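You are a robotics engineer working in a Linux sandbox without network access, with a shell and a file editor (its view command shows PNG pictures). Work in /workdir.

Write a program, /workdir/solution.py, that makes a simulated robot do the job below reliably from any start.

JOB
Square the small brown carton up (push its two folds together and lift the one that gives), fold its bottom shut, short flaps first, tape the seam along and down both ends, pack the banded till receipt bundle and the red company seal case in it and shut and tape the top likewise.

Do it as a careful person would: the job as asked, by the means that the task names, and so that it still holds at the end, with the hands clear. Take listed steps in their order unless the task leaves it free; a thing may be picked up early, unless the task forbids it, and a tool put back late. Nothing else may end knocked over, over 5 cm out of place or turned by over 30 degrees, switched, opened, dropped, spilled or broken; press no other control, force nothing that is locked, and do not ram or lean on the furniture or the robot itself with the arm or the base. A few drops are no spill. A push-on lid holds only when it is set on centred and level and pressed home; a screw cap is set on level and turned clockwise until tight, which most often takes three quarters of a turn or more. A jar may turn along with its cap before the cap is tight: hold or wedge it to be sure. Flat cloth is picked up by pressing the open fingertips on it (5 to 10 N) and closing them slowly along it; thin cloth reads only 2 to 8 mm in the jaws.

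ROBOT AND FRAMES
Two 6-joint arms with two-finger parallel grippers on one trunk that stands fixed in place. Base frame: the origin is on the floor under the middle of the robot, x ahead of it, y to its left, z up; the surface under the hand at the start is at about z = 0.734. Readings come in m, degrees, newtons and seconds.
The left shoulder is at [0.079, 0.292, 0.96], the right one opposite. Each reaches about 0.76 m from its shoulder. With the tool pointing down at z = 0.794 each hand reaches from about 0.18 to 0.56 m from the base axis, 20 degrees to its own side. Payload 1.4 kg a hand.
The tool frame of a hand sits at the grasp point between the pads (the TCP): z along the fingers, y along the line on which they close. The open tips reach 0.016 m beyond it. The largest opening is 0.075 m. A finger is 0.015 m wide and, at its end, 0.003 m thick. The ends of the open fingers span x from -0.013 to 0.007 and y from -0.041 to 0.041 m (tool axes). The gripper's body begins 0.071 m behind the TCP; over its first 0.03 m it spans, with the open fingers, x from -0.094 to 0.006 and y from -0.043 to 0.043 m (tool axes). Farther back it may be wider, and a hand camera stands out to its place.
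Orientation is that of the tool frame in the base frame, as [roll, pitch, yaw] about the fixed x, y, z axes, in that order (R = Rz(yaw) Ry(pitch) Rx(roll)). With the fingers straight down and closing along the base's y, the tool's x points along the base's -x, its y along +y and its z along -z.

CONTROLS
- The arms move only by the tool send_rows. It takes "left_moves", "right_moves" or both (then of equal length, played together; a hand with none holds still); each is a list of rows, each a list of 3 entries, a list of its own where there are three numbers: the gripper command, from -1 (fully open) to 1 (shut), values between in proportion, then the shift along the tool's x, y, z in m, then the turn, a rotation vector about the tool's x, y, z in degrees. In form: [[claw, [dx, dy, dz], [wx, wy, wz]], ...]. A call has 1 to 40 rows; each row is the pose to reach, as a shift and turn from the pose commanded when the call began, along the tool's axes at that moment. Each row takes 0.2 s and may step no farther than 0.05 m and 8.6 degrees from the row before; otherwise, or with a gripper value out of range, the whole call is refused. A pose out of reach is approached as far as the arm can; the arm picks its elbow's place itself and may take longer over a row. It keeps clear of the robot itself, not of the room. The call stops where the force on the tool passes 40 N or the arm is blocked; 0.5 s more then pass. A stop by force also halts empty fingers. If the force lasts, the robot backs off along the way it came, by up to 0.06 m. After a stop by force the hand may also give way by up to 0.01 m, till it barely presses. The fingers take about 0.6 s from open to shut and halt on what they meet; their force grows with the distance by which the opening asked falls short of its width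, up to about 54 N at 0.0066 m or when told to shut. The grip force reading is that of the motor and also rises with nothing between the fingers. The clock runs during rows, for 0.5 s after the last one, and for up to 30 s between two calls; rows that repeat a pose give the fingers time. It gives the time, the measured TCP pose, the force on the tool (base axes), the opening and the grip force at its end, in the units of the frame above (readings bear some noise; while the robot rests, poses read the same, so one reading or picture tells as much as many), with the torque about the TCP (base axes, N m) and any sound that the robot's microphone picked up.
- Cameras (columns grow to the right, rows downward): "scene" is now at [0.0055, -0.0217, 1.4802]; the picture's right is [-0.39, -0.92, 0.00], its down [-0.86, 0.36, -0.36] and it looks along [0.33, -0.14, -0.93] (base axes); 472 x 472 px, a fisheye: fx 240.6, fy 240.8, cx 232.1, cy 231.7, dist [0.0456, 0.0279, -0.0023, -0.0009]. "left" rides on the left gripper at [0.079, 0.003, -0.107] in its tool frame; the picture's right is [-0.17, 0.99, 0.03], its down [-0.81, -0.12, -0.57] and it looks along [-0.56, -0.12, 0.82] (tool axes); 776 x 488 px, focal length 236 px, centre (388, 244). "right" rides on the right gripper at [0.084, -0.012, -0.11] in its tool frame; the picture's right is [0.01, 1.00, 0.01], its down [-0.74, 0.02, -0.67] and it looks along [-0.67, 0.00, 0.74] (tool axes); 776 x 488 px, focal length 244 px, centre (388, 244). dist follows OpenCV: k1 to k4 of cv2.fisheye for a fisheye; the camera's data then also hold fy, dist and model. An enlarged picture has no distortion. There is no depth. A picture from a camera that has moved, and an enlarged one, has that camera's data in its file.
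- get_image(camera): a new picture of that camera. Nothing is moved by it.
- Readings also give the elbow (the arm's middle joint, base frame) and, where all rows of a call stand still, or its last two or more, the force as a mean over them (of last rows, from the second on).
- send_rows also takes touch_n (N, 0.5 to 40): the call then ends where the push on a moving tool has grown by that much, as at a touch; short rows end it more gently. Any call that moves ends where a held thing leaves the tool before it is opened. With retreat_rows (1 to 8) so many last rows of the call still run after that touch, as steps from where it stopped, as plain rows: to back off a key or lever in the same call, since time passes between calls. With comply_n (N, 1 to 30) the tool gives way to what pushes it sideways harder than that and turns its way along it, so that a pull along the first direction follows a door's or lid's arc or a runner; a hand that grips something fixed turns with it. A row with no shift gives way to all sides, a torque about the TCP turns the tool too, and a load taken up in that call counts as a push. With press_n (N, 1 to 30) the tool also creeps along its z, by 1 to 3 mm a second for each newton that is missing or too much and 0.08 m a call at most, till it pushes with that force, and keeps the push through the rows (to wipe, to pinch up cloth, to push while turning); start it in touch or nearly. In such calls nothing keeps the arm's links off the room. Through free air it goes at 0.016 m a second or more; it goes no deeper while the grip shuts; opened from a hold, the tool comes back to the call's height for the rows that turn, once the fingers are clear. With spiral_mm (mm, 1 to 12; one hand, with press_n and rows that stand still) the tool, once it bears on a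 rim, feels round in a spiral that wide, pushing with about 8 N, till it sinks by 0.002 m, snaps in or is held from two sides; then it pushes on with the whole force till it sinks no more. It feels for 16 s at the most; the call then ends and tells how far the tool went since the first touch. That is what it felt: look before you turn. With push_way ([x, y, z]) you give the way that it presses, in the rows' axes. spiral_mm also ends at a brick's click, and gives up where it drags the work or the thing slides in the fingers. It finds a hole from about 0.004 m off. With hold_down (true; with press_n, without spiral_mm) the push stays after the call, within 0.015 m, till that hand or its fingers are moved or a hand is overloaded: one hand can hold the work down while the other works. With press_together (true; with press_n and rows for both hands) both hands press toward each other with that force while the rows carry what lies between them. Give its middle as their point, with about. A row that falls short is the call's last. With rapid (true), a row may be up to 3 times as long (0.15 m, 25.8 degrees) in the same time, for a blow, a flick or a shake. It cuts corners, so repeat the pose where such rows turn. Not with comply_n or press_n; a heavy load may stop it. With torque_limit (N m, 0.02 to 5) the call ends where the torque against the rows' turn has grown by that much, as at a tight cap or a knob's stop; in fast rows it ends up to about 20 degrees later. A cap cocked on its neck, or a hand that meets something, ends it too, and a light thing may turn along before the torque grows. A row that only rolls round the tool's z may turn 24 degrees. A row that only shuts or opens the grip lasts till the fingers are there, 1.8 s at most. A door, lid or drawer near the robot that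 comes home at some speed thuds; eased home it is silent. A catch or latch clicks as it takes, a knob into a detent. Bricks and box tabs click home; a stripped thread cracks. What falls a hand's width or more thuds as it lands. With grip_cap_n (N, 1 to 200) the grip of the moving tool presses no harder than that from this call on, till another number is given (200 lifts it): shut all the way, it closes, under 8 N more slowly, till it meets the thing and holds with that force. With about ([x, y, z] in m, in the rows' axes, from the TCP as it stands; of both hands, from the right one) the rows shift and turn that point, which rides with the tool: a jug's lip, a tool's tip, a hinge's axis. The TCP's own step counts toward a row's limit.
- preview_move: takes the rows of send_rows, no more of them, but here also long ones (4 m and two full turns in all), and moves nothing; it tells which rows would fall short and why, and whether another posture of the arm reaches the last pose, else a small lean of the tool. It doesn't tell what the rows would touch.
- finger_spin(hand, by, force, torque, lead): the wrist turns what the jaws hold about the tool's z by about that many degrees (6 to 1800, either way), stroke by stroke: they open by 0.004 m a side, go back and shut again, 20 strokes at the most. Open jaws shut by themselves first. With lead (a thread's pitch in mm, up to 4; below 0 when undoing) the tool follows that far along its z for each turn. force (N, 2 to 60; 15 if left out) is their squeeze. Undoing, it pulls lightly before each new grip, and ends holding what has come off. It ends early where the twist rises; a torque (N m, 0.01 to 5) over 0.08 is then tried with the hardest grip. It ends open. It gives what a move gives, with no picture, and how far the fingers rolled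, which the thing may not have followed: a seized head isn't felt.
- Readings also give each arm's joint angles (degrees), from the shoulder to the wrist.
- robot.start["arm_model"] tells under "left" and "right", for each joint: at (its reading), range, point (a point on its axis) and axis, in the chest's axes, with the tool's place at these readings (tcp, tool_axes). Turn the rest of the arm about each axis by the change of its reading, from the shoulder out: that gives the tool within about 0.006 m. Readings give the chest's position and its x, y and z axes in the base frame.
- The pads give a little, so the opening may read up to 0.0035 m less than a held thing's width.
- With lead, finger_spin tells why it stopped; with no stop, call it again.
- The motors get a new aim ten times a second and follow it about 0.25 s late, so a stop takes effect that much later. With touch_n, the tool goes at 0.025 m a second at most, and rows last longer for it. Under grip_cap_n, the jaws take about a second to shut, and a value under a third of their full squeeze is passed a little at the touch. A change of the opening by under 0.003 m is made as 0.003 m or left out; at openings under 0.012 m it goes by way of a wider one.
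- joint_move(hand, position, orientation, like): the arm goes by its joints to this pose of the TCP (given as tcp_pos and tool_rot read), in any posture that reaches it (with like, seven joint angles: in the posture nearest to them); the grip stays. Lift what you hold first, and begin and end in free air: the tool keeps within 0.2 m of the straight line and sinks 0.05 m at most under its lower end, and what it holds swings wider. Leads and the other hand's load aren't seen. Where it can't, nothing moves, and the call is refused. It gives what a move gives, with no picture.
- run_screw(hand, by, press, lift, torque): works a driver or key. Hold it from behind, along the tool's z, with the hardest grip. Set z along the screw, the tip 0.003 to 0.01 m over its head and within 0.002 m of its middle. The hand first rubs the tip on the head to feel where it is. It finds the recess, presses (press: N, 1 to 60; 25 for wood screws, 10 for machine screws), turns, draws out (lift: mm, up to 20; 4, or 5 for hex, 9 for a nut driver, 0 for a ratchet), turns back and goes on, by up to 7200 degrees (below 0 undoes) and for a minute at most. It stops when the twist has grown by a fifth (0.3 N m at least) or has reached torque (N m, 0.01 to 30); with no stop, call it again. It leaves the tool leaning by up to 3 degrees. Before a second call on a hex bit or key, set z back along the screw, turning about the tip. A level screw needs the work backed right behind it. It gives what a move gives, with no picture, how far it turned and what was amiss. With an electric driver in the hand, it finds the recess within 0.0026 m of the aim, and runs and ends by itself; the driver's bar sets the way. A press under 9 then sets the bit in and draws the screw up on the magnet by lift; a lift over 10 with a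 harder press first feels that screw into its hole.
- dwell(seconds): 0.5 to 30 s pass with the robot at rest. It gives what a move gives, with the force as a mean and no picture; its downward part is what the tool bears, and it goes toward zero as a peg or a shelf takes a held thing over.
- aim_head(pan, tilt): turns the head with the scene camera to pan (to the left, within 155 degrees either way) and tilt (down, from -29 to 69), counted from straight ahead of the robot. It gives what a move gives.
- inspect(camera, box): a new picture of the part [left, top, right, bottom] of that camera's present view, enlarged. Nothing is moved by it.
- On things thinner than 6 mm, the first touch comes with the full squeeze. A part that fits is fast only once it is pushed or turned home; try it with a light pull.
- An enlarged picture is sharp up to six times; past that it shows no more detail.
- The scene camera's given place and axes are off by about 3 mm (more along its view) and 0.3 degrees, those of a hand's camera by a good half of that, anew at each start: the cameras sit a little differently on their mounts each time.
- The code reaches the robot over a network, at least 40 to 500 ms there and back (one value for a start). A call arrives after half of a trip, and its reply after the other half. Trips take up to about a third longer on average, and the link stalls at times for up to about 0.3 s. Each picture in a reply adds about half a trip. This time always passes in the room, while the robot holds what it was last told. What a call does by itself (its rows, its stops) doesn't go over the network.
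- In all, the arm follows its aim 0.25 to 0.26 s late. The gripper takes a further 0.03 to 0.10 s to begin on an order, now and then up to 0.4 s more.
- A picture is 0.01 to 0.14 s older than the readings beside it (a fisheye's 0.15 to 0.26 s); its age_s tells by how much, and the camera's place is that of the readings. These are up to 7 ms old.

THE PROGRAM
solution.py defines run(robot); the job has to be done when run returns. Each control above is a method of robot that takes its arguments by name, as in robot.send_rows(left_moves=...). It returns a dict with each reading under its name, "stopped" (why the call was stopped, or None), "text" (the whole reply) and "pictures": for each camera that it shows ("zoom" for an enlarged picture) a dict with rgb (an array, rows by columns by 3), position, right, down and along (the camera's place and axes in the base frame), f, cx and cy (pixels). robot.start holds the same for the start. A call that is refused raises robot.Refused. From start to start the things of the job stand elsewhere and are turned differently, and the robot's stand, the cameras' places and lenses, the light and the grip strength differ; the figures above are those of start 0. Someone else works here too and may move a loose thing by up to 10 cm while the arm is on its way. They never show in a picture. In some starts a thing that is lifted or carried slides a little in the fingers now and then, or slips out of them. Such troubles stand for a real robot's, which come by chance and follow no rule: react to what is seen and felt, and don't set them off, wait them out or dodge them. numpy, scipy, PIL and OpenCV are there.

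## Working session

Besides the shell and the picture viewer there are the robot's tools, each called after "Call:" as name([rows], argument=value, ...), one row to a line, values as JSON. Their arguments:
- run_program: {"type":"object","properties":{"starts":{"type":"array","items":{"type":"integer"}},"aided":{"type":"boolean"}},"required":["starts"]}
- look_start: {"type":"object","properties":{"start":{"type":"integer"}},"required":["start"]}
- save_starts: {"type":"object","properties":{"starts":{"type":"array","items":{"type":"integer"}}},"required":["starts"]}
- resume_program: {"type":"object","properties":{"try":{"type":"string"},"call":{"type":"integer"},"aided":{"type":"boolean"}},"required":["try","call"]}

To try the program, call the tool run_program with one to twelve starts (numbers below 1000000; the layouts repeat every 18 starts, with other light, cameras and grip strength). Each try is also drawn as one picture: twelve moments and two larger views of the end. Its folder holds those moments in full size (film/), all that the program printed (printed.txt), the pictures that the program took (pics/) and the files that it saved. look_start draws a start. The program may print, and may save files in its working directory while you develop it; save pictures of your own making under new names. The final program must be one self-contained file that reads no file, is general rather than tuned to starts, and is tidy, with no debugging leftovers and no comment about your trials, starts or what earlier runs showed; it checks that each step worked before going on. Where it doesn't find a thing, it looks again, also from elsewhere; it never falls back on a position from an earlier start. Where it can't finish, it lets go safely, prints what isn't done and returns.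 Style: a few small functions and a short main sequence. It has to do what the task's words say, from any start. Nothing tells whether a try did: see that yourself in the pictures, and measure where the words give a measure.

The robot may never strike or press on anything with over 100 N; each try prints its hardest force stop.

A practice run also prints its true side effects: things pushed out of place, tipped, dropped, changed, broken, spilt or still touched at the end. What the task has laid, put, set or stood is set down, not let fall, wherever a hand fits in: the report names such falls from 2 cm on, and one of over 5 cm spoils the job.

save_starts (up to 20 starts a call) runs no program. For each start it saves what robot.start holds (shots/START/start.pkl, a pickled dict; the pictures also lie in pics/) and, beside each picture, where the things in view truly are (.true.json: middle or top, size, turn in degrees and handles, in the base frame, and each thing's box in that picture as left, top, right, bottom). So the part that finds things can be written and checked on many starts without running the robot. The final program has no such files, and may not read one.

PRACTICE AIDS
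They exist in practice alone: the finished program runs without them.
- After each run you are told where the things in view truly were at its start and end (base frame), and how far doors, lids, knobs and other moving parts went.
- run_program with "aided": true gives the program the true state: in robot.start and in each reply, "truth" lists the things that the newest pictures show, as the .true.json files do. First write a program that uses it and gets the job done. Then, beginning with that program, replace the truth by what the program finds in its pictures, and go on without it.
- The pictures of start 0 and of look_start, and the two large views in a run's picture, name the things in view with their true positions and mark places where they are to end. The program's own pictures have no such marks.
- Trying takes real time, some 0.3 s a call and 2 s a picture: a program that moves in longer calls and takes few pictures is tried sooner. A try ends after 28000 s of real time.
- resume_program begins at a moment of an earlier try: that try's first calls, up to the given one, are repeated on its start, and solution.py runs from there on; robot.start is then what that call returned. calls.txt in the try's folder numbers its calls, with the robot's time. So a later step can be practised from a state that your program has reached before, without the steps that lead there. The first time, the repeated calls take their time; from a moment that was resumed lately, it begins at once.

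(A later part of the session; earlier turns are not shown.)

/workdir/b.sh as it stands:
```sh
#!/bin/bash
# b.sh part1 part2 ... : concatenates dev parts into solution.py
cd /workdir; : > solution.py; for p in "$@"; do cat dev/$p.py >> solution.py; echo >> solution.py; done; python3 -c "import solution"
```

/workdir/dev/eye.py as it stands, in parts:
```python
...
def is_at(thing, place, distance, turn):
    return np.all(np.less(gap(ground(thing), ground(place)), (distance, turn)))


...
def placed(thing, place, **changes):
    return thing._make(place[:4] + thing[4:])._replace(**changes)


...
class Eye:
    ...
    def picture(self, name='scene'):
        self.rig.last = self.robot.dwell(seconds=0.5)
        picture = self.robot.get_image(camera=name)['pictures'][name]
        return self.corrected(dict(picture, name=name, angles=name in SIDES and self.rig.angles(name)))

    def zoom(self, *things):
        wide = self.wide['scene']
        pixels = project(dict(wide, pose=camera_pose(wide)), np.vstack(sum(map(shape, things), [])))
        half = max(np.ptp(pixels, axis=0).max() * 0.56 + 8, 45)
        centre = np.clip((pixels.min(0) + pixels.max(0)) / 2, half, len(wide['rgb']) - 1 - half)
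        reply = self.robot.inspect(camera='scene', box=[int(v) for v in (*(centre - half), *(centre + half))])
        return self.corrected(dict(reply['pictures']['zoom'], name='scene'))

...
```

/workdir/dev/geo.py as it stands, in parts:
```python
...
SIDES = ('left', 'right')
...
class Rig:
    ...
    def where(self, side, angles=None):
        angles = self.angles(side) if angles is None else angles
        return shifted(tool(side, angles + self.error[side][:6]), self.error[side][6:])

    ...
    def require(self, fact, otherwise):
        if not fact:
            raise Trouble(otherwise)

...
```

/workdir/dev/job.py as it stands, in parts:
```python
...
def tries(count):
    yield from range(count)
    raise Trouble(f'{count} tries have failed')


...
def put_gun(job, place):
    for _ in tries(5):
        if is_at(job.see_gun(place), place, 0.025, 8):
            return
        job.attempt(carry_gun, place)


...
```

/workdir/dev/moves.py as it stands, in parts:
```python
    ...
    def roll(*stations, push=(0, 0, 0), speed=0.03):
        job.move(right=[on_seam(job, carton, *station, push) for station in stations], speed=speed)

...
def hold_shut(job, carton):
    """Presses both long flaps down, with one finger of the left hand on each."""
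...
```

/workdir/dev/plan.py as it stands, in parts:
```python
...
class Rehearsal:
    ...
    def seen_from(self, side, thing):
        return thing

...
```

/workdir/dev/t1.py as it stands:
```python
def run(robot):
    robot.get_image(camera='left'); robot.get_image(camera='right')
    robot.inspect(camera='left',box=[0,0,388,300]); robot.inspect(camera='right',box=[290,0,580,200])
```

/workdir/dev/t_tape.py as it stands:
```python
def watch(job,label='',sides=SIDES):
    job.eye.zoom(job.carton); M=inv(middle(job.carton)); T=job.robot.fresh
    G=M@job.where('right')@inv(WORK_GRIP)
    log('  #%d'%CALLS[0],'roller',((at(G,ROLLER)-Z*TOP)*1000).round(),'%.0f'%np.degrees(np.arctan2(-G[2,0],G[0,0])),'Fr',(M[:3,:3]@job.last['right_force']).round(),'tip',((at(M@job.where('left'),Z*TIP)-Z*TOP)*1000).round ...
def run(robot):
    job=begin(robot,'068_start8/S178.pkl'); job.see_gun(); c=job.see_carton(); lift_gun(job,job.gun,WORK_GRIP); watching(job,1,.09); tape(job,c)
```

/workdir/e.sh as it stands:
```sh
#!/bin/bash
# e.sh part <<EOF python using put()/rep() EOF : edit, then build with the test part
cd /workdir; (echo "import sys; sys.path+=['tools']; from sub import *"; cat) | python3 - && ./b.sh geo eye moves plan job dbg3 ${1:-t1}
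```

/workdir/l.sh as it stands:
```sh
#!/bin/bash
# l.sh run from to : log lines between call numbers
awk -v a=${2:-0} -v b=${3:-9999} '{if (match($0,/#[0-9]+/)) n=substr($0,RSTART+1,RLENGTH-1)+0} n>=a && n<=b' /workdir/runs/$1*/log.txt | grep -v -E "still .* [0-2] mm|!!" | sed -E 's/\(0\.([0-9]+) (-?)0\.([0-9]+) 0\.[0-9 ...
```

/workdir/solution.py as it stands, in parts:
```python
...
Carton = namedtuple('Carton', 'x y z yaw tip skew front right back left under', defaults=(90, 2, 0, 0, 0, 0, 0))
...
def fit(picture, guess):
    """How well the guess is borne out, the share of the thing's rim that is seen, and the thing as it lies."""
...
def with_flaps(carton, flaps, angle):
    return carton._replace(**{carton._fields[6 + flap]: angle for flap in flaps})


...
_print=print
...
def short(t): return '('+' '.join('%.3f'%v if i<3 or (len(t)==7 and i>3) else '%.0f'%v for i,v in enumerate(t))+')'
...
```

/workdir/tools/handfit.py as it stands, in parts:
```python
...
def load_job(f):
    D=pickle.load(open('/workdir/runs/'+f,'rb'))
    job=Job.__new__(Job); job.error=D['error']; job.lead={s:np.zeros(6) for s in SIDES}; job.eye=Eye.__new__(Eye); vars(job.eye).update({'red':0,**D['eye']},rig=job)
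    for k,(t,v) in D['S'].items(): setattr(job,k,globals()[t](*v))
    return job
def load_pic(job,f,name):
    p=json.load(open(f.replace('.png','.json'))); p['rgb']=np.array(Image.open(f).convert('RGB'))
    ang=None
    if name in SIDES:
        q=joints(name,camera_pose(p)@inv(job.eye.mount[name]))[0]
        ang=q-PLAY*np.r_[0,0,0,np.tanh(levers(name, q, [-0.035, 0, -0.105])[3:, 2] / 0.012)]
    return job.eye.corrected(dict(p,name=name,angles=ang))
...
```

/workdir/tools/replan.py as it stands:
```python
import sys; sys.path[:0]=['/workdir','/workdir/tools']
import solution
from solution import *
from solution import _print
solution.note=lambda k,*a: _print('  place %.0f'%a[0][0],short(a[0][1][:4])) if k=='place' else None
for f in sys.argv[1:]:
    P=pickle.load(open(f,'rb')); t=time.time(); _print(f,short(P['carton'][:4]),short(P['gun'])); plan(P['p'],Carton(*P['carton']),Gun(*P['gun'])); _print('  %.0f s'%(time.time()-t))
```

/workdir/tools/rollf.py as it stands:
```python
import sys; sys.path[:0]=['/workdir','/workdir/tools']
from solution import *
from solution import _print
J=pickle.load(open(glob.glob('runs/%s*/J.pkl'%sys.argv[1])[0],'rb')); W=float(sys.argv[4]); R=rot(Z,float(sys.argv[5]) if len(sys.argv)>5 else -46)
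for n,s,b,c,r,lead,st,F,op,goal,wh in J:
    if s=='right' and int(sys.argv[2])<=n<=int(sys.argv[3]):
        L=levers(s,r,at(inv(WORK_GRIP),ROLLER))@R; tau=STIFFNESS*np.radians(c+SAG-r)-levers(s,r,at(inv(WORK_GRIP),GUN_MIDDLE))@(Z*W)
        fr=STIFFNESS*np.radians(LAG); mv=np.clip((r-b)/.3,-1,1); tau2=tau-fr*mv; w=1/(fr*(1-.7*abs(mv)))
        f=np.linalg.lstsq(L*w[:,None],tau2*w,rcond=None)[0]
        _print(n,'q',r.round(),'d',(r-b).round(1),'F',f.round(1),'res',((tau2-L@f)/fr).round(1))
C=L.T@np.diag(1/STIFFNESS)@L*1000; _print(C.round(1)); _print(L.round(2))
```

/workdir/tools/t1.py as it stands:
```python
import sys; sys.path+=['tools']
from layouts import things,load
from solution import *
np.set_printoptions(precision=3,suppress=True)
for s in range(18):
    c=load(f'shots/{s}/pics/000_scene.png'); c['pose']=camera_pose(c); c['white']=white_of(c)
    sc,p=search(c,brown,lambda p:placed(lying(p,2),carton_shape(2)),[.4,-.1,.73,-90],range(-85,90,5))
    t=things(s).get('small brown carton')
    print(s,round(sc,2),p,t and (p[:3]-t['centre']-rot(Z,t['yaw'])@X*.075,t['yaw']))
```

View /tmp/m.png

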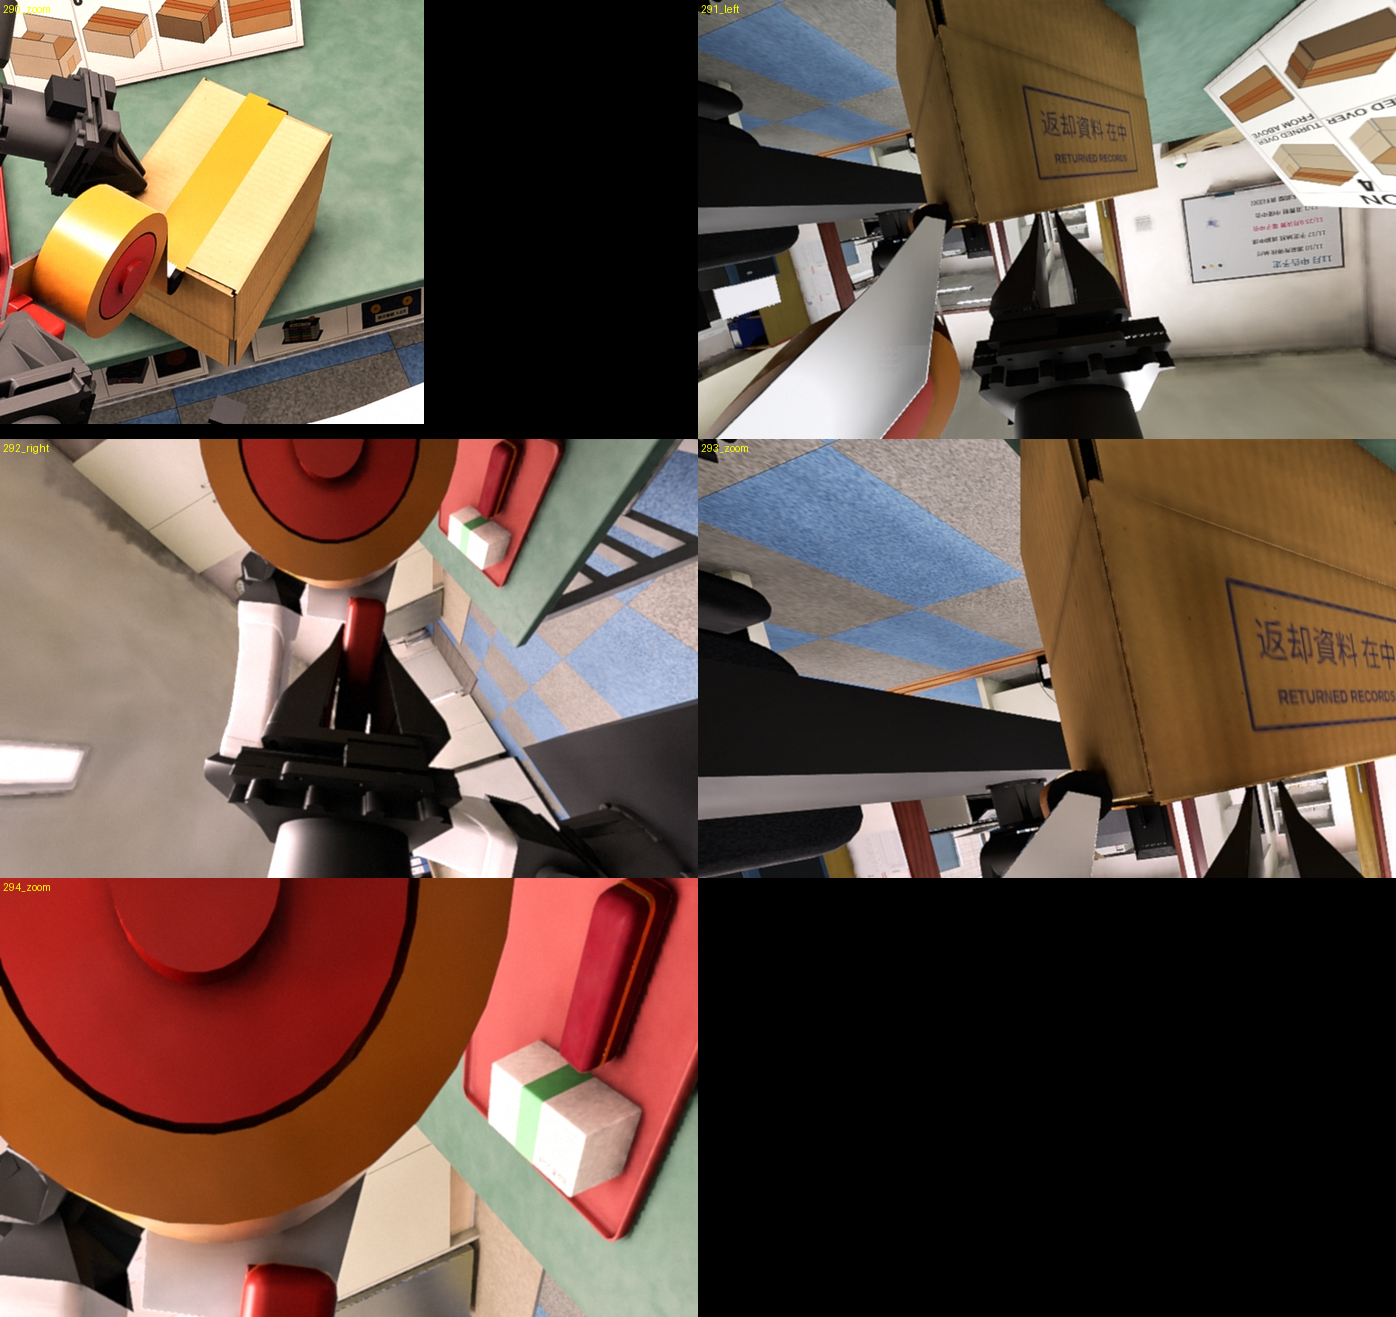

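```bash
cd /workdir; cat runs/069*/log.txt | cut -c1-150 | head -20; cat > /tmp/a.py <<'E'
import sys; sys.path[:0]=['/workdir','/workdir/tools']
from handfit import *
from solution import _print
job=load_job('068_start8/S178.pkl'); c=Carton(0.428,-0.121,0.735,-46,0,87,40,85,39,86,0)
for f in sorted(glob.glob('runs/073_start8/pics/*_zoom.png'))[4:7]+sorted(glob.glob('runs/070_start8/pics/*_zoom.png'))[-2:]+sorted(glob.glob('runs/069_start8/pics/*_zoom.png'))[3:10]:
    p=load_pic(job,f,'scene'); _print(f[5:])
    for fl in ((0,2),(0,),(2,)):
        s,sh,t=fit(p,with_flaps(c,fl,90)); _print('   %.2f %.2f'%(s,sh),short(t))
E
python3 /tmp/a.py
```

```text
 #182 see 0.91 (0.428 -0.121 0.735 -46 0 87 40 85 39 86 0) | FBF=40
 #184 still 0.89 0 mm 0
  #186  r e[ 0  0 -1] F[-1 -2  2] op 59.7 
  #189  r e[-10   3 -25] F[-1  0 -9] op 21.8 
 #192 still 0.59 0 mm 0
  #194  l e[ 26 -40  41] F[ 0 -1 12] op 74.8 BBF=58 BTF=4 FBF=53 LBF=146 RBF=89 RW=90 [ 0.442 -0.096  0.863] y-56.0 t89
  #196  r e[ -9  -1 -30] F[11 -2  1] op 21.8 BBF=59 BTF=4 FBF=53 LBF=147 RBF=89 RW=90 [ 0.443 -0.096  0.863] y-56.0 t89
  #198  r e[ 17 -25 -23] F[ -2  -2 -10] op 21.8 BBF=61 BTF=4 FBF=56 LBF=153 RBF=89 RW=89 [ 0.441 -0.089  0.865] y-55.0 t89
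   heard  rip
  #200  r e[ -7  -1 -30] F[10 -4  3] op 21.8 BBF=61 BTF=4 FBF=56 LBF=153 RBF=89 RW=89 [ 0.441 -0.089  0.865] y-55.0 t89
   heard  snap
  #202  r e[ 11 -23 -17] F[12 -5  2] op 21.8 BBF=61 BTF=4 FBF=56 LBF=153 RBF=89 RW=89 [ 0.441 -0.088  0.865] y-55.0 t89
  #204  l e[-4 -2  0] F[ 0 -1 -3] op 75.0 BBF=45 FBF=40 LBF=92 LW=87 RBF=89 [ 0.415 -0.063  0.859] y-62.0 t90
  #206  l e[ 34 -46 109] F[ 1  0 24] op 13.8 BBF=44 FBF=18 LBF=89 RBF=89 RW=87 [ 0.505 -0.038  0.859] y-82.0 t90
  #209  r e[ -7   1 -27] F[ 0 -8 -7] op 21.8 BBF=44 FBF=19 LBF=89 RBF=89 RW=87 [ 0.504 -0.038  0.859] y-82.0 t90
  #211  r e[ -3   4 -12] F[ 0  7 -3] op 21.8 BBF=44 FBF=19 LBF=89 RBF=89 RW=87 [ 0.504 -0.038  0.859] y-82.0 t90
  #213  r e[ -1   3 -15] F[ 1  9 -4] op 21.8 BBF=44 FBF=19 LBF=89 RBF=89 RW=87 [ 0.504 -0.038  0.859] y-82.0 t90
  #215  r e[ -7  -3 -24] F[  0  -1 -10] op 21.8 BBF=44 FBF=19 LBF=89 RBF=89 RW=87 [ 0.504 -0.038  0.859] y-82.0 t90
  #217  r e[ -9  -1 -30] F[-1 -8 -9] op 21.8 BBF=44 FBF=19 LBF=89 RBF=89 RW=87 [ 0.504 -0.038  0.859] y-82.0 t90
  #219  r e[ -7  -5 -41] F[-10   1 -12] op 21.8 BBF=44 FBF=14 FTF=-22 LBF=89 RBF=89 RW=87 [ 0.529 -0.033  0.857] y-81.0 t88
073_start8/pics/234_zoom.png
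   0.53 0.53 (0.428 -0.121 0.735 -46 0 87 60 85 92 86 0)
   0.53 0.53 (0.427 -0.120 0.735 -46 0 86 95 85 39 88 0)
   0.60 0.60 (0.427 -0.120 0.735 -46 0 86 40 85 93 86 0)
073_start8/pics/238_zoom.png
   0.60 0.60 (0.427 -0.121 0.735 -46 0 87 42 85 92 86 0)
   0.55 0.55 (0.427 -0.120 0.735 -46 0 86 99 85 39 86 0)
   0.62 0.62 (0.427 -0.120 0.735 -46 0 86 39 85 92 86 0)
073_start8/pics/240_zoom.png
   0.54 0.54 (0.428 -0.121 0.735 -45 0 87 81 85 91 86 0)
   0.52 0.52 (0.427 -0.121 0.735 -45 0 87 92 84 56 86 0)
   0.60 0.60 (0.427 -0.121 0.735 -46 0 86 56 85 85 86 0)
070_start8/pics/242_zoom.png
   0.52 0.54 (0.442 -0.116 0.735 -48 0 86 86 85 74 86 0)
   0.52 0.54 (0.442 -0.116 0.735 -48 0 87 90 85 59 86 0)
   0.57 0.58 (0.442 -0.116 0.735 -48 0 86 39 85 80 86 0)
070_start8/pics/246_zoom.png
   0.48 0.50 (0.445 -0.114 0.735 -48 0 86 90 85 71 86 0)
   0.46 0.48 (0.445 -0.114 0.735 -48 0 87 88 85 64 86 0)
   0.58 0.59 (0.445 -0.115 0.735 -48 0 87 40 85 72 86 0)
069_start8/pics/227_zoom.png
   0.86 0.86 (0.428 -0.120 0.735 -46 0 87 86 85 92 86 0)
   0.86 0.86 (0.428 -0.120 0.735 -46 0 87 95 85 39 85 0)
   0.91 0.91 (0.428 -0.120 0.735 -46 0 87 40 85 92 86 0)
069_start8/pics/230_zoom.png
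   0.54 0.55 (0.427 -0.120 0.735 -46 0 86 90 85 92 86 0)
   0.53 0.54 (0.427 -0.120 0.735 -46 0 86 93 85 39 96 0)
   0.60 0.60 (0.427 -0.120 0.735 -46 0 87 40 85 92 87 0)
069_start8/pics/232_zoom.png
   0.43 0.47 (0.440 -0.099 0.735 -55 0 89 90 84 90 86 0)
   0.48 0.52 (0.440 -0.099 0.735 -55 0 89 87 85 58 86 0)
   0.51 0.55 (0.440 -0.099 0.735 -55 0 88 55 85 91 86 0)
069_start8/pics/235_zoom.png
   0.42 0.46 (0.440 -0.099 0.735 -55 0 89 89 85 90 86 0)
   0.47 0.51 (0.440 -0.099 0.735 -55 0 89 87 85 58 86 0)
   0.46 0.50 (0.440 -0.099 0.735 -55 0 89 53 85 90 86 0)
069_start8/pics/237_zoom.png
   0.41 0.45 (0.439 -0.093 0.735 -54 0 88 90 85 91 86 0)
   0.48 0.52 (0.439 -0.093 0.735 -54 0 89 86 85 60 86 0)
   0.42 0.46 (0.439 -0.093 0.735 -55 0 88 46 85 87 86 0)
069_start8/pics/239_zoom.png
   0.40 0.45 (0.439 -0.093 0.735 -54 0 88 90 85 88 86 0)
   0.39 0.43 (0.439 -0.093 0.735 -54 0 88 90 85 40 86 0)
   0.44 0.48 (0.439 -0.093 0.735 -54 0 88 50 85 88 86 0)
069_start8/pics/241_zoom.png
   0.39 0.43 (0.439 -0.093 0.735 -54 0 88 90 85 90 86 0)
   0.41 0.45 (0.439 -0.093 0.735 -54 0 88 90 85 60 86 0)
   0.43 0.47 (0.440 -0.093 0.735 -54 0 88 44 85 89 86 0)
```

```bash
cd /workdir && cp dev/t_tape.py dev/t1.py; ./e.sh <<'E'
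rep('moves',"""    seen = job.seen_from('left', carton._replace(front=75, back=75))
    job.require(min(seen.front, seen.back) > 70, 'a flap has stayed up')
""","""    held = placed(carton, job.seen_from('scene', carton))
    job.require(is_at(held, carton, 0.012, 6) and abs(job.where('left') - down)[2, 3] < 0.018, 'the flaps are not both down')
    return held
""","        hold_shut(job, carton)\n","        carton = hold_shut(job, carton)\n",
"""(-0.128, -0.012, 30), (-0.119, -0.012, 32), speed=0.06)
        roll((-0.119, -0.012, 32), (-0.119, -0.032, 34), (-0.119, -0.05, 39), push=4.5 * X)
        roll((-0.119, -0.05, 60), push=3 * X)
""","""(-0.128, -0.013, 30), (-0.119, -0.013, 32), speed=0.06)
        roll((-0.119, -0.013, 32), push=4 * X)
        roll((-0.126, -0.013, 32), (-0.126, -0.028, 32), (-0.119, -0.028, 32), speed=0.06)
        roll((-0.119, -0.028, 32), (-0.119, -0.042, 33), (-0.119, -0.056, 38), push=4 * X)
        roll((-0.119, -0.056, 60), push=3 * X)
""","roll((-0.135, -0.045, 60)","roll((-0.135, -0.05, 60)")
rep('job','''    def seen_from(self, side, thing):
        _, share, seen = fit(self.eye.picture(side), thing)''','''    def seen_from(self, camera, thing):
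        _, share, seen = fit(self.eye.picture(camera) if camera in SIDES else self.eye.zoom(thing), thing)''',"""    for _ in tries(3):
        put_gun(job, job.gun_stand)""","""    for _ in tries(5):
        put_gun(job, job.gun_stand)""")
E
```

```text
(no output)
```

Call:
resume_program(try="068_start8", call=178, aided=true)

```text
start 8: the program ran to its end; ended at 605 s after 89 calls; force stops 0; side effects: returns gun is still touched; picture: runs/075_start8/film.png
truly, at the start (base frame, m): small brown carton middle [0.522, -0.103, 0.735], turned -100.0 degrees; banded till receipt bundle middle [0.523, 0.275, 0.758], turned 1.0 degrees; small brown carton inside top [0.478, -0.095, 0.811], turned -100.0 degrees; red company seal case middle [0.507, 0.179, 0.751], turned -95.0 degrees; small brown carton right bottom flap middle [0.406, -0.265, 0.737], turned to -0.0 degrees (shut 90.0, open 0.0); small brown carton back bottom flap middle [0.407, -0.234, 0.744], turned to 0.0 degrees (shut 90.0, open 0.0); small brown carton back wall middle [0.495, -0.25, 0.744], turned to 178.0 degrees (shut 90.0, open 0.0); red tape gun middle [0.561, -0.521, 0.762], turned -3.0 degrees
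truly, at the end (base frame, m): small brown carton middle [0.378, -0.171, 0.859], turned -45.0 degrees; banded till receipt bundle middle [0.523, 0.275, 0.758], turned 1.0 degrees; small brown carton inside top [0.433, -0.117, 0.904], turned -45.0 degrees; red company seal case middle [0.507, 0.179, 0.751], turned -95.0 degrees; red tape gun middle [0.51, -0.491, 1.101], turned -69.0 degrees; small brown carton back bottom flap middle [0.465, -0.095, 0.91], turned to 90.3 degrees (shut 90.0, open 0.0); small brown carton left bottom flap middle [0.385, -0.072, 0.906], turned to 90.0 degrees (shut 90.0, open 0.0); small brown carton front bottom flap middle [0.405, -0.144, 0.91], turned to 90.2 degrees (shut 90.0, open 0.0); small brown carton back wall middle [0.492, -0.068, 0.859], turned to 92.6 degrees (shut 90.0, open 0.0); small brown carton right bottom flap middle [0.484, -0.167, 0.906], turned to 90.0 degrees (shut 90.0, open 0.0); small brown carton left wall middle [0.36, -0.043, 0.859], turned to 87.4 degrees (shut 90.0, open 0.0); small brown carton right wall middle [0.51, -0.195, 0.859], turned to 87.4 degrees (shut 90.0, open 0.0); small brown carton left top flap middle [0.359, -0.043, 0.774], turned to -0.9 degrees (shut 90.0, open 0.0); small brown carton front top flap middle [0.378, -0.171, 0.771], turned to 0.6 degrees (shut 90.0, open 0.0); outgoing goods tray middle [0.563, 0.235, 0.739], turned 178.0 degrees
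truly, parts that move: small brown carton right bottom flap turns from 90 (shut) to 0 (open) degrees: -0 at the start, -0 to 90 on the way, 90 at the end; small brown carton back bottom flap turns from 90 (shut) to 0 (open) degrees: 0 at the start, 0 to 90.3 on the way, 90.3 at the end; small brown carton back wall turns from 90 (shut) to 0 (open) degrees: 178 at the start, 92.6 to 178 on the way, 92.6 at the end; small brown carton front bottom flap turns from 90 (shut) to 0 (open) degrees: 39.9 at the start, 39.9 to 90.3 on the way, 90.2 at the end; small brown carton right wall turns from 90 (shut) to 0 (open) degrees: 87.4 at the start, 87.4 to 87.4 on the way, 87.4 at the end; small brown carton right top flap turns from 90 (shut) to 0 (open) degrees: 0.9 at the start, 0.9 to 0.9 on the way, 0.9 at the end; small brown carton left bottom flap turns from 90 (shut) to 0 (open) degrees: 89.4 at the start, 89.4 to 90 on the way, 90 at the end; small brown carton left wall turns from 90 (shut) to 0 (open) degrees: 87.4 at the start, 87.4 to 87.5 on the way, 87.4 at the end
```

```bash
cd /workdir && ./l.sh 075 203 | sed -E 's/\. / /g; s/Fr.*Fl \[[^]]*\]//' | grep -v -E '#2(0[89]|1[6-9]|2[0-9]) '; python3 tools/rollf.py 075 234 268 5.2 | sed -E 's/ d .* F/ F/; s/res.*//'
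```

```text
 #203 roller [ 313 -186 44.] 75  [ 0.434 -0.121 0.86 ] y-46.0
 #204 hand 0.56 (427 -121 -46 0 87 41 82 40 86 0) [-1 -0 0.] l e[ 53 -60 74] F[ 1 -3 16] BBF=90 FBF=90 LBF=90 RBF=90 RW=87 [ 0.434 -0.121 0.86 ] y-46.0
 #207 roller [148 -1 -51.] 92  [ 0.434 -0.121 0.86 ] y-46.0
 heard rip
 #211 roller [119 3 -47.] 92  [ 0.434 -0.121 0.86 ] y-46.0
 heard rip
 #213 roller [118 3 -8.] 92  [ 0.433 -0.12 0.861] y-46.0
 #215 roller [125 2 -6.] 91  [ 0.433 -0.12 0.861] y-46.0
 heard rip
 heard rip
 #230 roller [58 -5 8.] 88  [ 0.433 -0.12 0.859] y-46.0
 heard rip, rip, rip
 #232 roller [ -1 -10 8.] 72  [ 0.433 -0.12 0.859] y-46.0
 heard rip, rip, rip, rip, rip, rip
 #234 roller [-95 -7 8.] 41  [ 0.433 -0.12 0.859] y-46.0
 #236 roller [-107 -1 15.] 38  [ 0.433 -0.12 0.859] y-46.0
 #238 roller [-130 -2 13.] 30  [ 0.433 -0.12 0.859] y-46.0
 #240 roller [-131 -0 -11.] 30  [ 0.433 -0.12 0.859] y-46.0
 #242 roller [-120 2 -6.] 33  [ 0.433 -0.12 0.859] y-46.0
 heard rip
 #244 roller [-118 -0 -6.] 32  [ 0.433 -0.12 0.859] y-46.0
 #246 roller [-129 1 -12.] 32  [ 0.433 -0.12 0.859] y-46.0
 #248 roller [-129 -0 -26.] 32  [ 0.433 -0.12 0.859] y-46.0
 heard rip
 #250 roller [-121 1 -24.] 33  [ 0.434 -0.12 0.859] y-45.0
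 #252 roller [-119 -1 -24.] 33  [ 0.434 -0.12 0.859] y-45.0
 #254 roller [-120 1 -34.] 33  [ 0.434 -0.12 0.859] y-45.0
 #256 roller [-119 4 -41.] 38  [ 0.434 -0.12 0.859] y-45.0
 heard rip, snap
 #258 roller [-124 13 -41.] 61  [ 0.436 -0.119 0.859] y-45.0
 #262 roller [157 5 36.] 74  [ 0.435 -0.12 0.859] y-45.0
 #264 roller [157 5 36.] 74  [ 0.435 -0.12 0.859] y-45.0
 #266 roller [157 5 36.] 74  [ 0.435 -0.12 0.859] y-45.0
235 q [ 82.  -4. 118.   0. -54. -30.] F [ 0.7  0.4 -0.8] 
237 q [ 88.   5. 117.  -6. -63. -34.] F [ 1.   1.1 -0.4] 
239 q [ 88.   7. 120. -12. -63. -34.] F [ 1.   1.  -0.4] 
241 q [ 86.   4. 122. -12. -61. -34.] F [ 0.1 -0.9 -1.1] 
243 q [ 86.   4. 121. -11. -61. -34.] F [ 6.3  2.5 -0.8] 
245 q [ 87.   5. 121. -11. -61. -33.] F [ 1.3  1.5 -1.3] 
247 q [ 87.   7. 123. -14. -61. -33.] F [ 0.1 -0.2 -0.8] 
249 q [ 86.   5. 124. -15. -61. -33.] F [ 0.  -0.7 -0.4] 
251 q [ 86.   5. 124. -14. -61. -33.] F [ 6.7  2.8 -0.6] 
253 q [ 86.   6. 126. -18. -61. -33.] F [ 3.7 -0.8 -2.8] 
255 q [ 83.   3. 127. -17. -58. -29.] F [ 4.8  0.3 -3.3] 
257 q [ 68. -14. 127.  -3. -35. -15.] F [ 2.  -2.8  0.8] 
259 q [ 71. -11. 125.   1. -35. -13.] F [ 0.2 -0.  -1.4] 
260 q [  1.   2.  88.  25.  33. -30.] F [-0.1 -0.1 -1.3] 
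267 q [-29.   3.  87.  26.  33. -30.] F [ 0.1  0.2 -1.3] 
[[16.3 -3.1  7.7]
 [-3.1  9.8  2.7]
 [ 7.7  2.7  9.2]]
[[-0.21  0.44  0.  ]
 [-0.01 -0.   -0.46]
 [-0.26 -0.08 -0.44]
 [-0.31 -0.1  -0.2 ]
 [-0.13  0.22  0.03]
 [-0.18  0.13 -0.02]]
```

```bash
cd /workdir && ./e.sh all <<'E'
rep('moves',"(-0.119, -0.042, 33), (-0.119, -0.056, 38), push=4 * X)","(-0.119, -0.048, 33), (-0.119, -0.062, 37), push=4 * X)","roll((-0.119, -0.056, 60)","roll((-0.119, -0.058, 60)")
E
python3 tools/replan.py runs/068*/P.pkl
```

```text
runs/068_start12/P.pkl (0.391 -0.075 0.735 -90) (0.375 -0.450 0.735 17)
  place 1 (0.430 -0.120 0.735 -46)
  place 3 (0.430 -0.100 0.735 -100)
  place 10 (0.440 -0.580 0.735 40)
  67 s
runs/068_start4/P.pkl (0.378 -0.254 0.742 -82) (0.451 -0.561 0.742 -27)
  place 3 (0.430 -0.140 0.742 -49)
  place 2 (0.450 -0.220 0.742 -90)
  place 12 (0.400 -0.660 0.742 20)
  24 s
runs/068_start8/P.pkl (0.501 -0.177 0.735 -101) (0.553 -0.517 0.735 -2)
  place 1 (0.430 -0.120 0.735 -46)
  place 3 (0.430 -0.120 0.735 -100)
  place 11 (0.440 -0.580 0.735 30)
  31 s
```

Call:
run_program(starts=[8,4,12], aided=true)

```text
start 8: the program ran to its end; ended at 826 s after 331 calls; force stops 0; side effects: none; picture: runs/076_start8/film.png
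truly, at the start (base frame, m): small brown carton middle [0.522, -0.103, 0.735], turned -100.0 degrees; banded till receipt bundle middle [0.523, 0.275, 0.758], turned 1.0 degrees; small brown carton inside top [0.478, -0.095, 0.811], turned -100.0 degrees; red company seal case middle [0.507, 0.179, 0.751], turned -95.0 degrees; small brown carton right bottom flap middle [0.406, -0.265, 0.737], turned to -0.0 degrees (shut 90.0, open 0.0); small brown carton back bottom flap middle [0.407, -0.234, 0.744], turned to 0.0 degrees (shut 90.0, open 0.0); small brown carton back wall middle [0.495, -0.25, 0.744], turned to 178.0 degrees (shut 90.0, open 0.0); red tape gun middle [0.561, -0.521, 0.762], turned -3.0 degrees
truly, at the end (base frame, m): small brown carton middle [0.42, -0.142, 0.785], turned -17.0 degrees; banded till receipt bundle middle [0.512, 0.287, 0.758], turned 6.0 degrees; small brown carton inside top [0.397, -0.215, 0.741], turned -17.0 degrees; red company seal case middle [0.507, 0.179, 0.751], turned -95.0 degrees; small brown carton back top flap middle [0.381, -0.289, 0.874], turned to 1.1 degrees (shut 90.0, open 0.0); small brown carton left top flap middle [0.297, -0.184, 0.87], turned to -1.3 degrees (shut 90.0, open 0.0); small brown carton back wall middle [0.381, -0.29, 0.785], turned to 92.6 degrees (shut 90.0, open 0.0); red tape gun middle [0.444, -0.586, 0.762], turned 29.0 degrees; small brown carton left wall middle [0.298, -0.184, 0.785], turned to 87.4 degrees (shut 90.0, open 0.0)
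truly, parts that move: small brown carton right bottom flap turns from 90 (shut) to 0 (open) degrees: -0 at the start, -0.6 to 160.7 on the way, 89.9 at the end; small brown carton back bottom flap turns from 90 (shut) to 0 (open) degrees: 0 at the start, -13.2 to 90.3 on the way, 90.3 at the end; small brown carton back wall turns from 90 (shut) to 0 (open) degrees: 178 at the start, 45.4 to 178 on the way, 92.6 at the end; small brown carton front bottom flap turns from 90 (shut) to 0 (open) degrees: 0 at the start, -1.4 to 90.3 on the way, 90.2 at the end; small brown carton left bottom flap turns from 90 (shut) to 0 (open) degrees: 0 at the start, 0 to 162.3 on the way, 89.9 at the end; small brown carton left wall turns from 90 (shut) to 0 (open) degrees: 2 at the start, 2 to 134.6 on the way, 87.4 at the end; small brown carton front top flap turns from 90 (shut) to 0 (open) degrees: 0 at the start, -13.3 to 3.4 on the way, -9.1 at the end; small brown carton back top flap turns from 90 (shut) to 0 (open) degrees: 0 at the start, -0.2 to 1.9 on the way, 1.1 at the end
#261 pack: the carton has been moved
#283 pack: the carton has been moved
#305 pack: the carton has been moved
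#323 pack: a place is out of reach
#331 TROUBLE in 9 pack_goods 4 tries have failed

start 4: the program ran to its end; ended at 379 s after 145 calls; force stops 0; side effects: none; picture: runs/076_start4/film.png
truly, at the start (base frame, m): small brown carton middle [0.373, -0.175, 0.742], turned -82.0 degrees; banded till receipt bundle middle [0.345, 0.079, 0.764], turned 97.0 degrees; small brown carton inside top [0.329, -0.182, 0.818], turned -82.0 degrees; red company seal case middle [0.454, 0.082, 0.757], turned -131.0 degrees; small brown carton left bottom flap middle [0.285, -0.157, 0.748], turned to 0.0 degrees (shut 90.0, open 0.0); small brown carton left wall middle [0.369, -0.146, 0.748], turned to 2.0 degrees (shut 90.0, open 0.0); small brown carton front bottom flap middle [0.285, -0.188, 0.742], turned to 0.0 degrees (shut 90.0, open 0.0); small brown carton back wall middle [0.394, -0.324, 0.751], turned to 178.0 degrees (shut 90.0, open 0.0); small brown carton back bottom flap middle [0.306, -0.336, 0.751], turned to 0.0 degrees (shut 90.0, open 0.0); small brown carton left top flap middle [0.453, -0.134, 0.748], turned to 0.0 degrees (shut 90.0, open 0.0); small brown carton front top flap middle [0.461, -0.163, 0.742], turned to 0.0 degrees (shut 90.0, open 0.0); small brown carton back top flap middle [0.482, -0.311, 0.751], turned to 0.0 degrees (shut 90.0, open 0.0); outgoing goods tray middle [0.393, 0.135, 0.746], turned -87.0 degrees; carton leaflet middle [0.715, -0.232, 0.873], turned -86.0 degrees; red tape gun middle [0.458, -0.557, 0.769], turned -27.0 degrees
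truly, at the end (base frame, m): small brown carton middle [0.472, -0.102, 0.742], turned -94.0 degrees; banded till receipt bundle middle [0.344, 0.083, 0.764], turned 97.0 degrees; small brown carton inside top [0.427, -0.099, 0.818], turned -94.0 degrees; red company seal case middle [0.453, 0.084, 0.757], turned -132.0 degrees; red tape gun middle [0.402, -0.659, 0.769], turned 19.0 degrees; small brown carton right bottom flap middle [0.374, -0.275, 0.744], turned to 0.0 degrees (shut 90.0, open 0.0)
truly, parts that move: small brown carton left bottom flap turns from 90 (shut) to 0 (open) degrees: 0 at the start, 0 to 0 on the way, 0 at the end; small brown carton left wall turns from 90 (shut) to 0 (open) degrees: 2 at the start, 2 to 2 on the way, 2 at the end; small brown carton front bottom flap turns from 90 (shut) to 0 (open) degrees: 0 at the start, 0 to 0 on the way, 0 at the end; small brown carton back wall turns from 90 (shut) to 0 (open) degrees: 178 at the start, 178 to 178 on the way, 178 at the end; small brown carton back bottom flap turns from 90 (shut) to 0 (open) degrees: 0 at the start, 0 to 0 on the way, 0 at the end; small brown carton left top flap turns from 90 (shut) to 0 (open) degrees: 0 at the start, 0 to 0 on the way, 0 at the end; small brown carton front top flap turns from 90 (shut) to 0 (open) degrees: 0 at the start, 0 to 0 on the way, 0 at the end; small brown carton back top flap turns from 90 (shut) to 0 (open) degrees: 0 at the start, 0 to 0 on the way, 0 at the end
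#51   !! ["right hand out of reach, approached as far as the arm can: row 8 (row 8: the arm would meet the robot's body; short by 0.01 m and 8.0 degrees)"] ['look_round:610', 'swing:243', 'move:238']
#145 TROUBLE in 1 square_up 9 tries have failed

start 12: the program ran to its end; ended at 697 s after 326 calls; force stops 0; side effects: none; picture: runs/076_start12/film.png
truly, at the start (base frame, m): small brown carton middle [0.396, 0.0, 0.738], turned -90.0 degrees; banded till receipt bundle middle [0.459, 0.316, 0.761], turned 58.0 degrees; small brown carton inside top [0.352, 0.0, 0.815], turned -90.0 degrees; red company seal case middle [0.366, 0.337, 0.755], turned 81.0 degrees; red tape gun middle [0.381, -0.451, 0.765], turned 17.0 degrees; small brown carton right wall middle [0.397, -0.18, 0.741], turned to 2.0 degrees (shut 90.0, open 0.0); small brown carton right bottom flap middle [0.312, -0.18, 0.741], turned to -0.0 degrees (shut 90.0, open 0.0); small brown carton right top flap middle [0.482, -0.18, 0.741], turned to -0.0 degrees (shut 90.0, open 0.0); small brown carton back wall middle [0.397, -0.15, 0.747], turned to 178.0 degrees (shut 90.0, open 0.0); small brown carton back bottom flap middle [0.308, -0.15, 0.747], turned to 0.0 degrees (shut 90.0, open 0.0); small brown carton back top flap middle [0.486, -0.149, 0.747], turned to 0.0 degrees (shut 90.0, open 0.0); outgoing goods tray middle [0.437, 0.282, 0.742], turned 104.0 degrees
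truly, at the end (base frame, m): small brown carton middle [0.439, -0.143, 0.789], turned -21.0 degrees; banded till receipt bundle middle [0.458, 0.307, 0.761], turned 59.0 degrees; small brown carton inside top [0.412, -0.215, 0.744], turned -21.0 degrees; red company seal case middle [0.366, 0.337, 0.755], turned 81.0 degrees; small brown carton back top flap middle [0.392, -0.288, 0.878], turned to 1.1 degrees (shut 90.0, open 0.0); small brown carton left top flap middle [0.315, -0.178, 0.874], turned to -1.2 degrees (shut 90.0, open 0.0); small brown carton back wall middle [0.391, -0.289, 0.789], turned to 92.6 degrees (shut 90.0, open 0.0); red tape gun middle [0.445, -0.584, 0.765], turned 40.0 degrees; small brown carton left wall middle [0.315, -0.178, 0.789], turned to 87.4 degrees (shut 90.0, open 0.0); outgoing goods tray middle [0.437, 0.282, 0.742], turned 104.0 degrees
truly, parts that move: small brown carton right wall turns from 90 (shut) to 0 (open) degrees: 2 at the start, 2 to 129.2 on the way, 87.4 at the end; small brown carton right bottom flap turns from 90 (shut) to 0 (open) degrees: -0 at the start, -0 to 161.4 on the way, 90 at the end; small brown carton right top flap turns from 90 (shut) to 0 (open) degrees: -0 at the start, -0 to 1.1 on the way, 1 at the end; small brown carton back wall turns from 90 (shut) to 0 (open) degrees: 178 at the start, 50.8 to 178 on the way, 92.6 at the end; small brown carton back bottom flap turns from 90 (shut) to 0 (open) degrees: 0 at the start, -12.3 to 90.3 on the way, 90.3 at the end; small brown carton back top flap turns from 90 (shut) to 0 (open) degrees: 0 at the start, 0 to 1.7 on the way, 1.1 at the end; small brown carton left top flap turns from 90 (shut) to 0 (open) degrees: 0 at the start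, -1.4 to 2.3 on the way, -1.2 at the end; small brown carton left wall turns from 90 (shut) to 0 (open) degrees: 2 at the start, 2 to 129.2 on the way, 87.4 at the end
#252 pack: the carton has been moved
#274 pack: the carton has been moved
#296 pack: the carton has been moved
#316   !! ['stopped in row 5 (left hand): the held thing left the tool; the commanded pose is now the measured one'] ['attempt:1085', 'pack:925', 'move:238']
#318 pack: stopped in row 5 (left hand): the held thing left the tool; the commanded pose is now the measured one
#326 TROUBLE in 9 pack_goods 4 tries have failed
```

```bash
cd /workdir; ./l.sh 076_start8 172 262 | grep -v heard; echo; ./l.sh 076_start12 222 253| grep -v heard; echo; ./l.sh 076_start4 68 150
```

```text
 #173 see 0.91 (429 -125 -46 0 87 17 88 18 86 0) | FBF=17
 tips [-16. 18. 48.] [-27. -23. 48.] aim [-18. 27. 53.]
=== #179 t=468 6 tape_seam
 #180 see 0.87 (435 -581 30) | ([0.444, -0.586, 0.762], 30.0, 0)
 #181 see 0.91 (429 -121 -45 0 87 46 85 48 86 0) | 
 weight 5.1 r e[-12 0 -26] F[-1 0 -8]
 weight 5.0 r e[-12 1 -25] F[-1 0 -9]
 #194 hand 0.78 (434 -122 -45 0 87 48 85 50 86 0) [4. 4. 0.] l e[ 0 1 -6] F[ 2 -1 4] BBF=48 FBF=46 LBF=89 RBF=89 RW=87 [ 0.436 -0.122 0.859] y-45.0
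 #196 hand 0.53 (428 -121 -45 0 87 49 85 48 86 0) [-1. -0. 0.] l e[ 50 -58 75] F[-1 0 17] BBF=90 FBF=90 LBF=90 RBF=90 RW=87 [ 0.434 -0.121 0.861] y-45.0
 #220 see 0.96 (430 -122 -45 0 87 82 85 85 90 0) | 
 lane [0.91 0.61 0.6 0.55 0.6 0.64 0.67 0.7 0.71 0.74 0.77 0.78 0.81 0.85 0.85 0.87 0.89 0.89 0.92 0.94 0.95 0.95 0.98]
 lane [0.41 0.52 0.5 ]
=== #225 t=603 7 turn_over
 #226 see 0.95 (429 -121 -45 0 87 80 85 85 90 0) | 
 #233 see 0.91 (423 -120 -98 90 90 0 0 0 0 90) | RW=87
=== #233 t=629 8 stand
 #234 see 0.91 (423 -120 -98 90 90 0 0 0 0 90) | RW=87
 #244 see 0.91 (425 -113 -45 0 90 0 0 -10 -2 90) | 
=== #244 t=657 9 pack_goods
 #250 see 0.68 (519 274 1 0.121 0.052 0.041) | ([0.523, 0.275, 0.758], 1.0, 0)
 #251 see 0.93 (424 -113 -45 0 90 0 0 -11 -2 90) | 
 #258 still 0.78 35 mm 7
 #260 still 0.86 35 mm 7
#261 pack: the carton has been moved

 #224 see 0.87 (433 -099 -99 90 90 0 0 0 0 90) | 
=== #224 t=533 8 stand
 #225 see 0.87 (432 -099 -99 90 90 0 0 0 0 90) | 
 #235 see 0.79 (427 -119 -45 0 90 1 -0 -9 -1 90) | 
=== #235 t=558 9 pack_goods
 #241 see 0.91 (455 316 58 0.118 0.051 0.041) | ([0.459, 0.316, 0.761], 58.0, 0)
 #242 see 0.80 (427 -119 -45 0 90 1 -1 -10 -3 90) | 
 #249 still 0.70 32 mm 7
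 #251 still 0.80 32 mm 7
#252 pack: the carton has been moved

 #69 see 0.69 (452 -561 -28) | ([0.458, -0.557, 0.769], -27.0, 0)
 #70 see 1.00 (378 -254 -82 90 2 0 0 0 0 0) | BW=178 [ 0.384 -0.249 0.746] y-82.0 t0
 place 3 (430 -140 -49)
 place 2 (450 -220 -90)
 place 12 (400 -660 20)
 #71 see 0.73 (452 -561 -28) | ([0.458, -0.557, 0.769], -27.0, 0)
 weight 4.6 r e[-18 14 -21] F[ -2 1 -10]
 weight 4.6 r e[-17 14 -22] F[ 0 0 -10]
 #84 see 0.86 (396 -660 20) | ([0.402, -0.659, 0.769], 19.0, 0)
=== #84 t=175 1 square_up
 #85 see 1.00 (378 -254 -82 90 2 0 0 0 0 0) | BW=178 [ 0.384 -0.249 0.746] y-82.0 t0
 #90 see 1.00 (436 -225 -100 90 2 0 0 0 0 0) | 
 #95 see 1.00 (452 -221 -87 90 2 0 0 0 0 0) | 
 #104 see 1.00 (455 -178 -91 90 2 0 0 0 0 0) | 
 #109 see 1.00 (458 -224 -89 90 2 0 0 0 0 0) | 
 #118 see 0.99 (463 -181 -93 90 2 0 0 0 0 0) | 
 #123 see 1.00 (454 -227 -91 90 2 0 0 0 0 0) | 
 #132 see 1.00 (459 -178 -92 90 2 0 0 0 0 0) | 
 #137 see 1.00 (456 -227 -89 90 2 0 0 0 0 0) | 
#145 TROUBLE in 1 square_up 9 tries have failed
```

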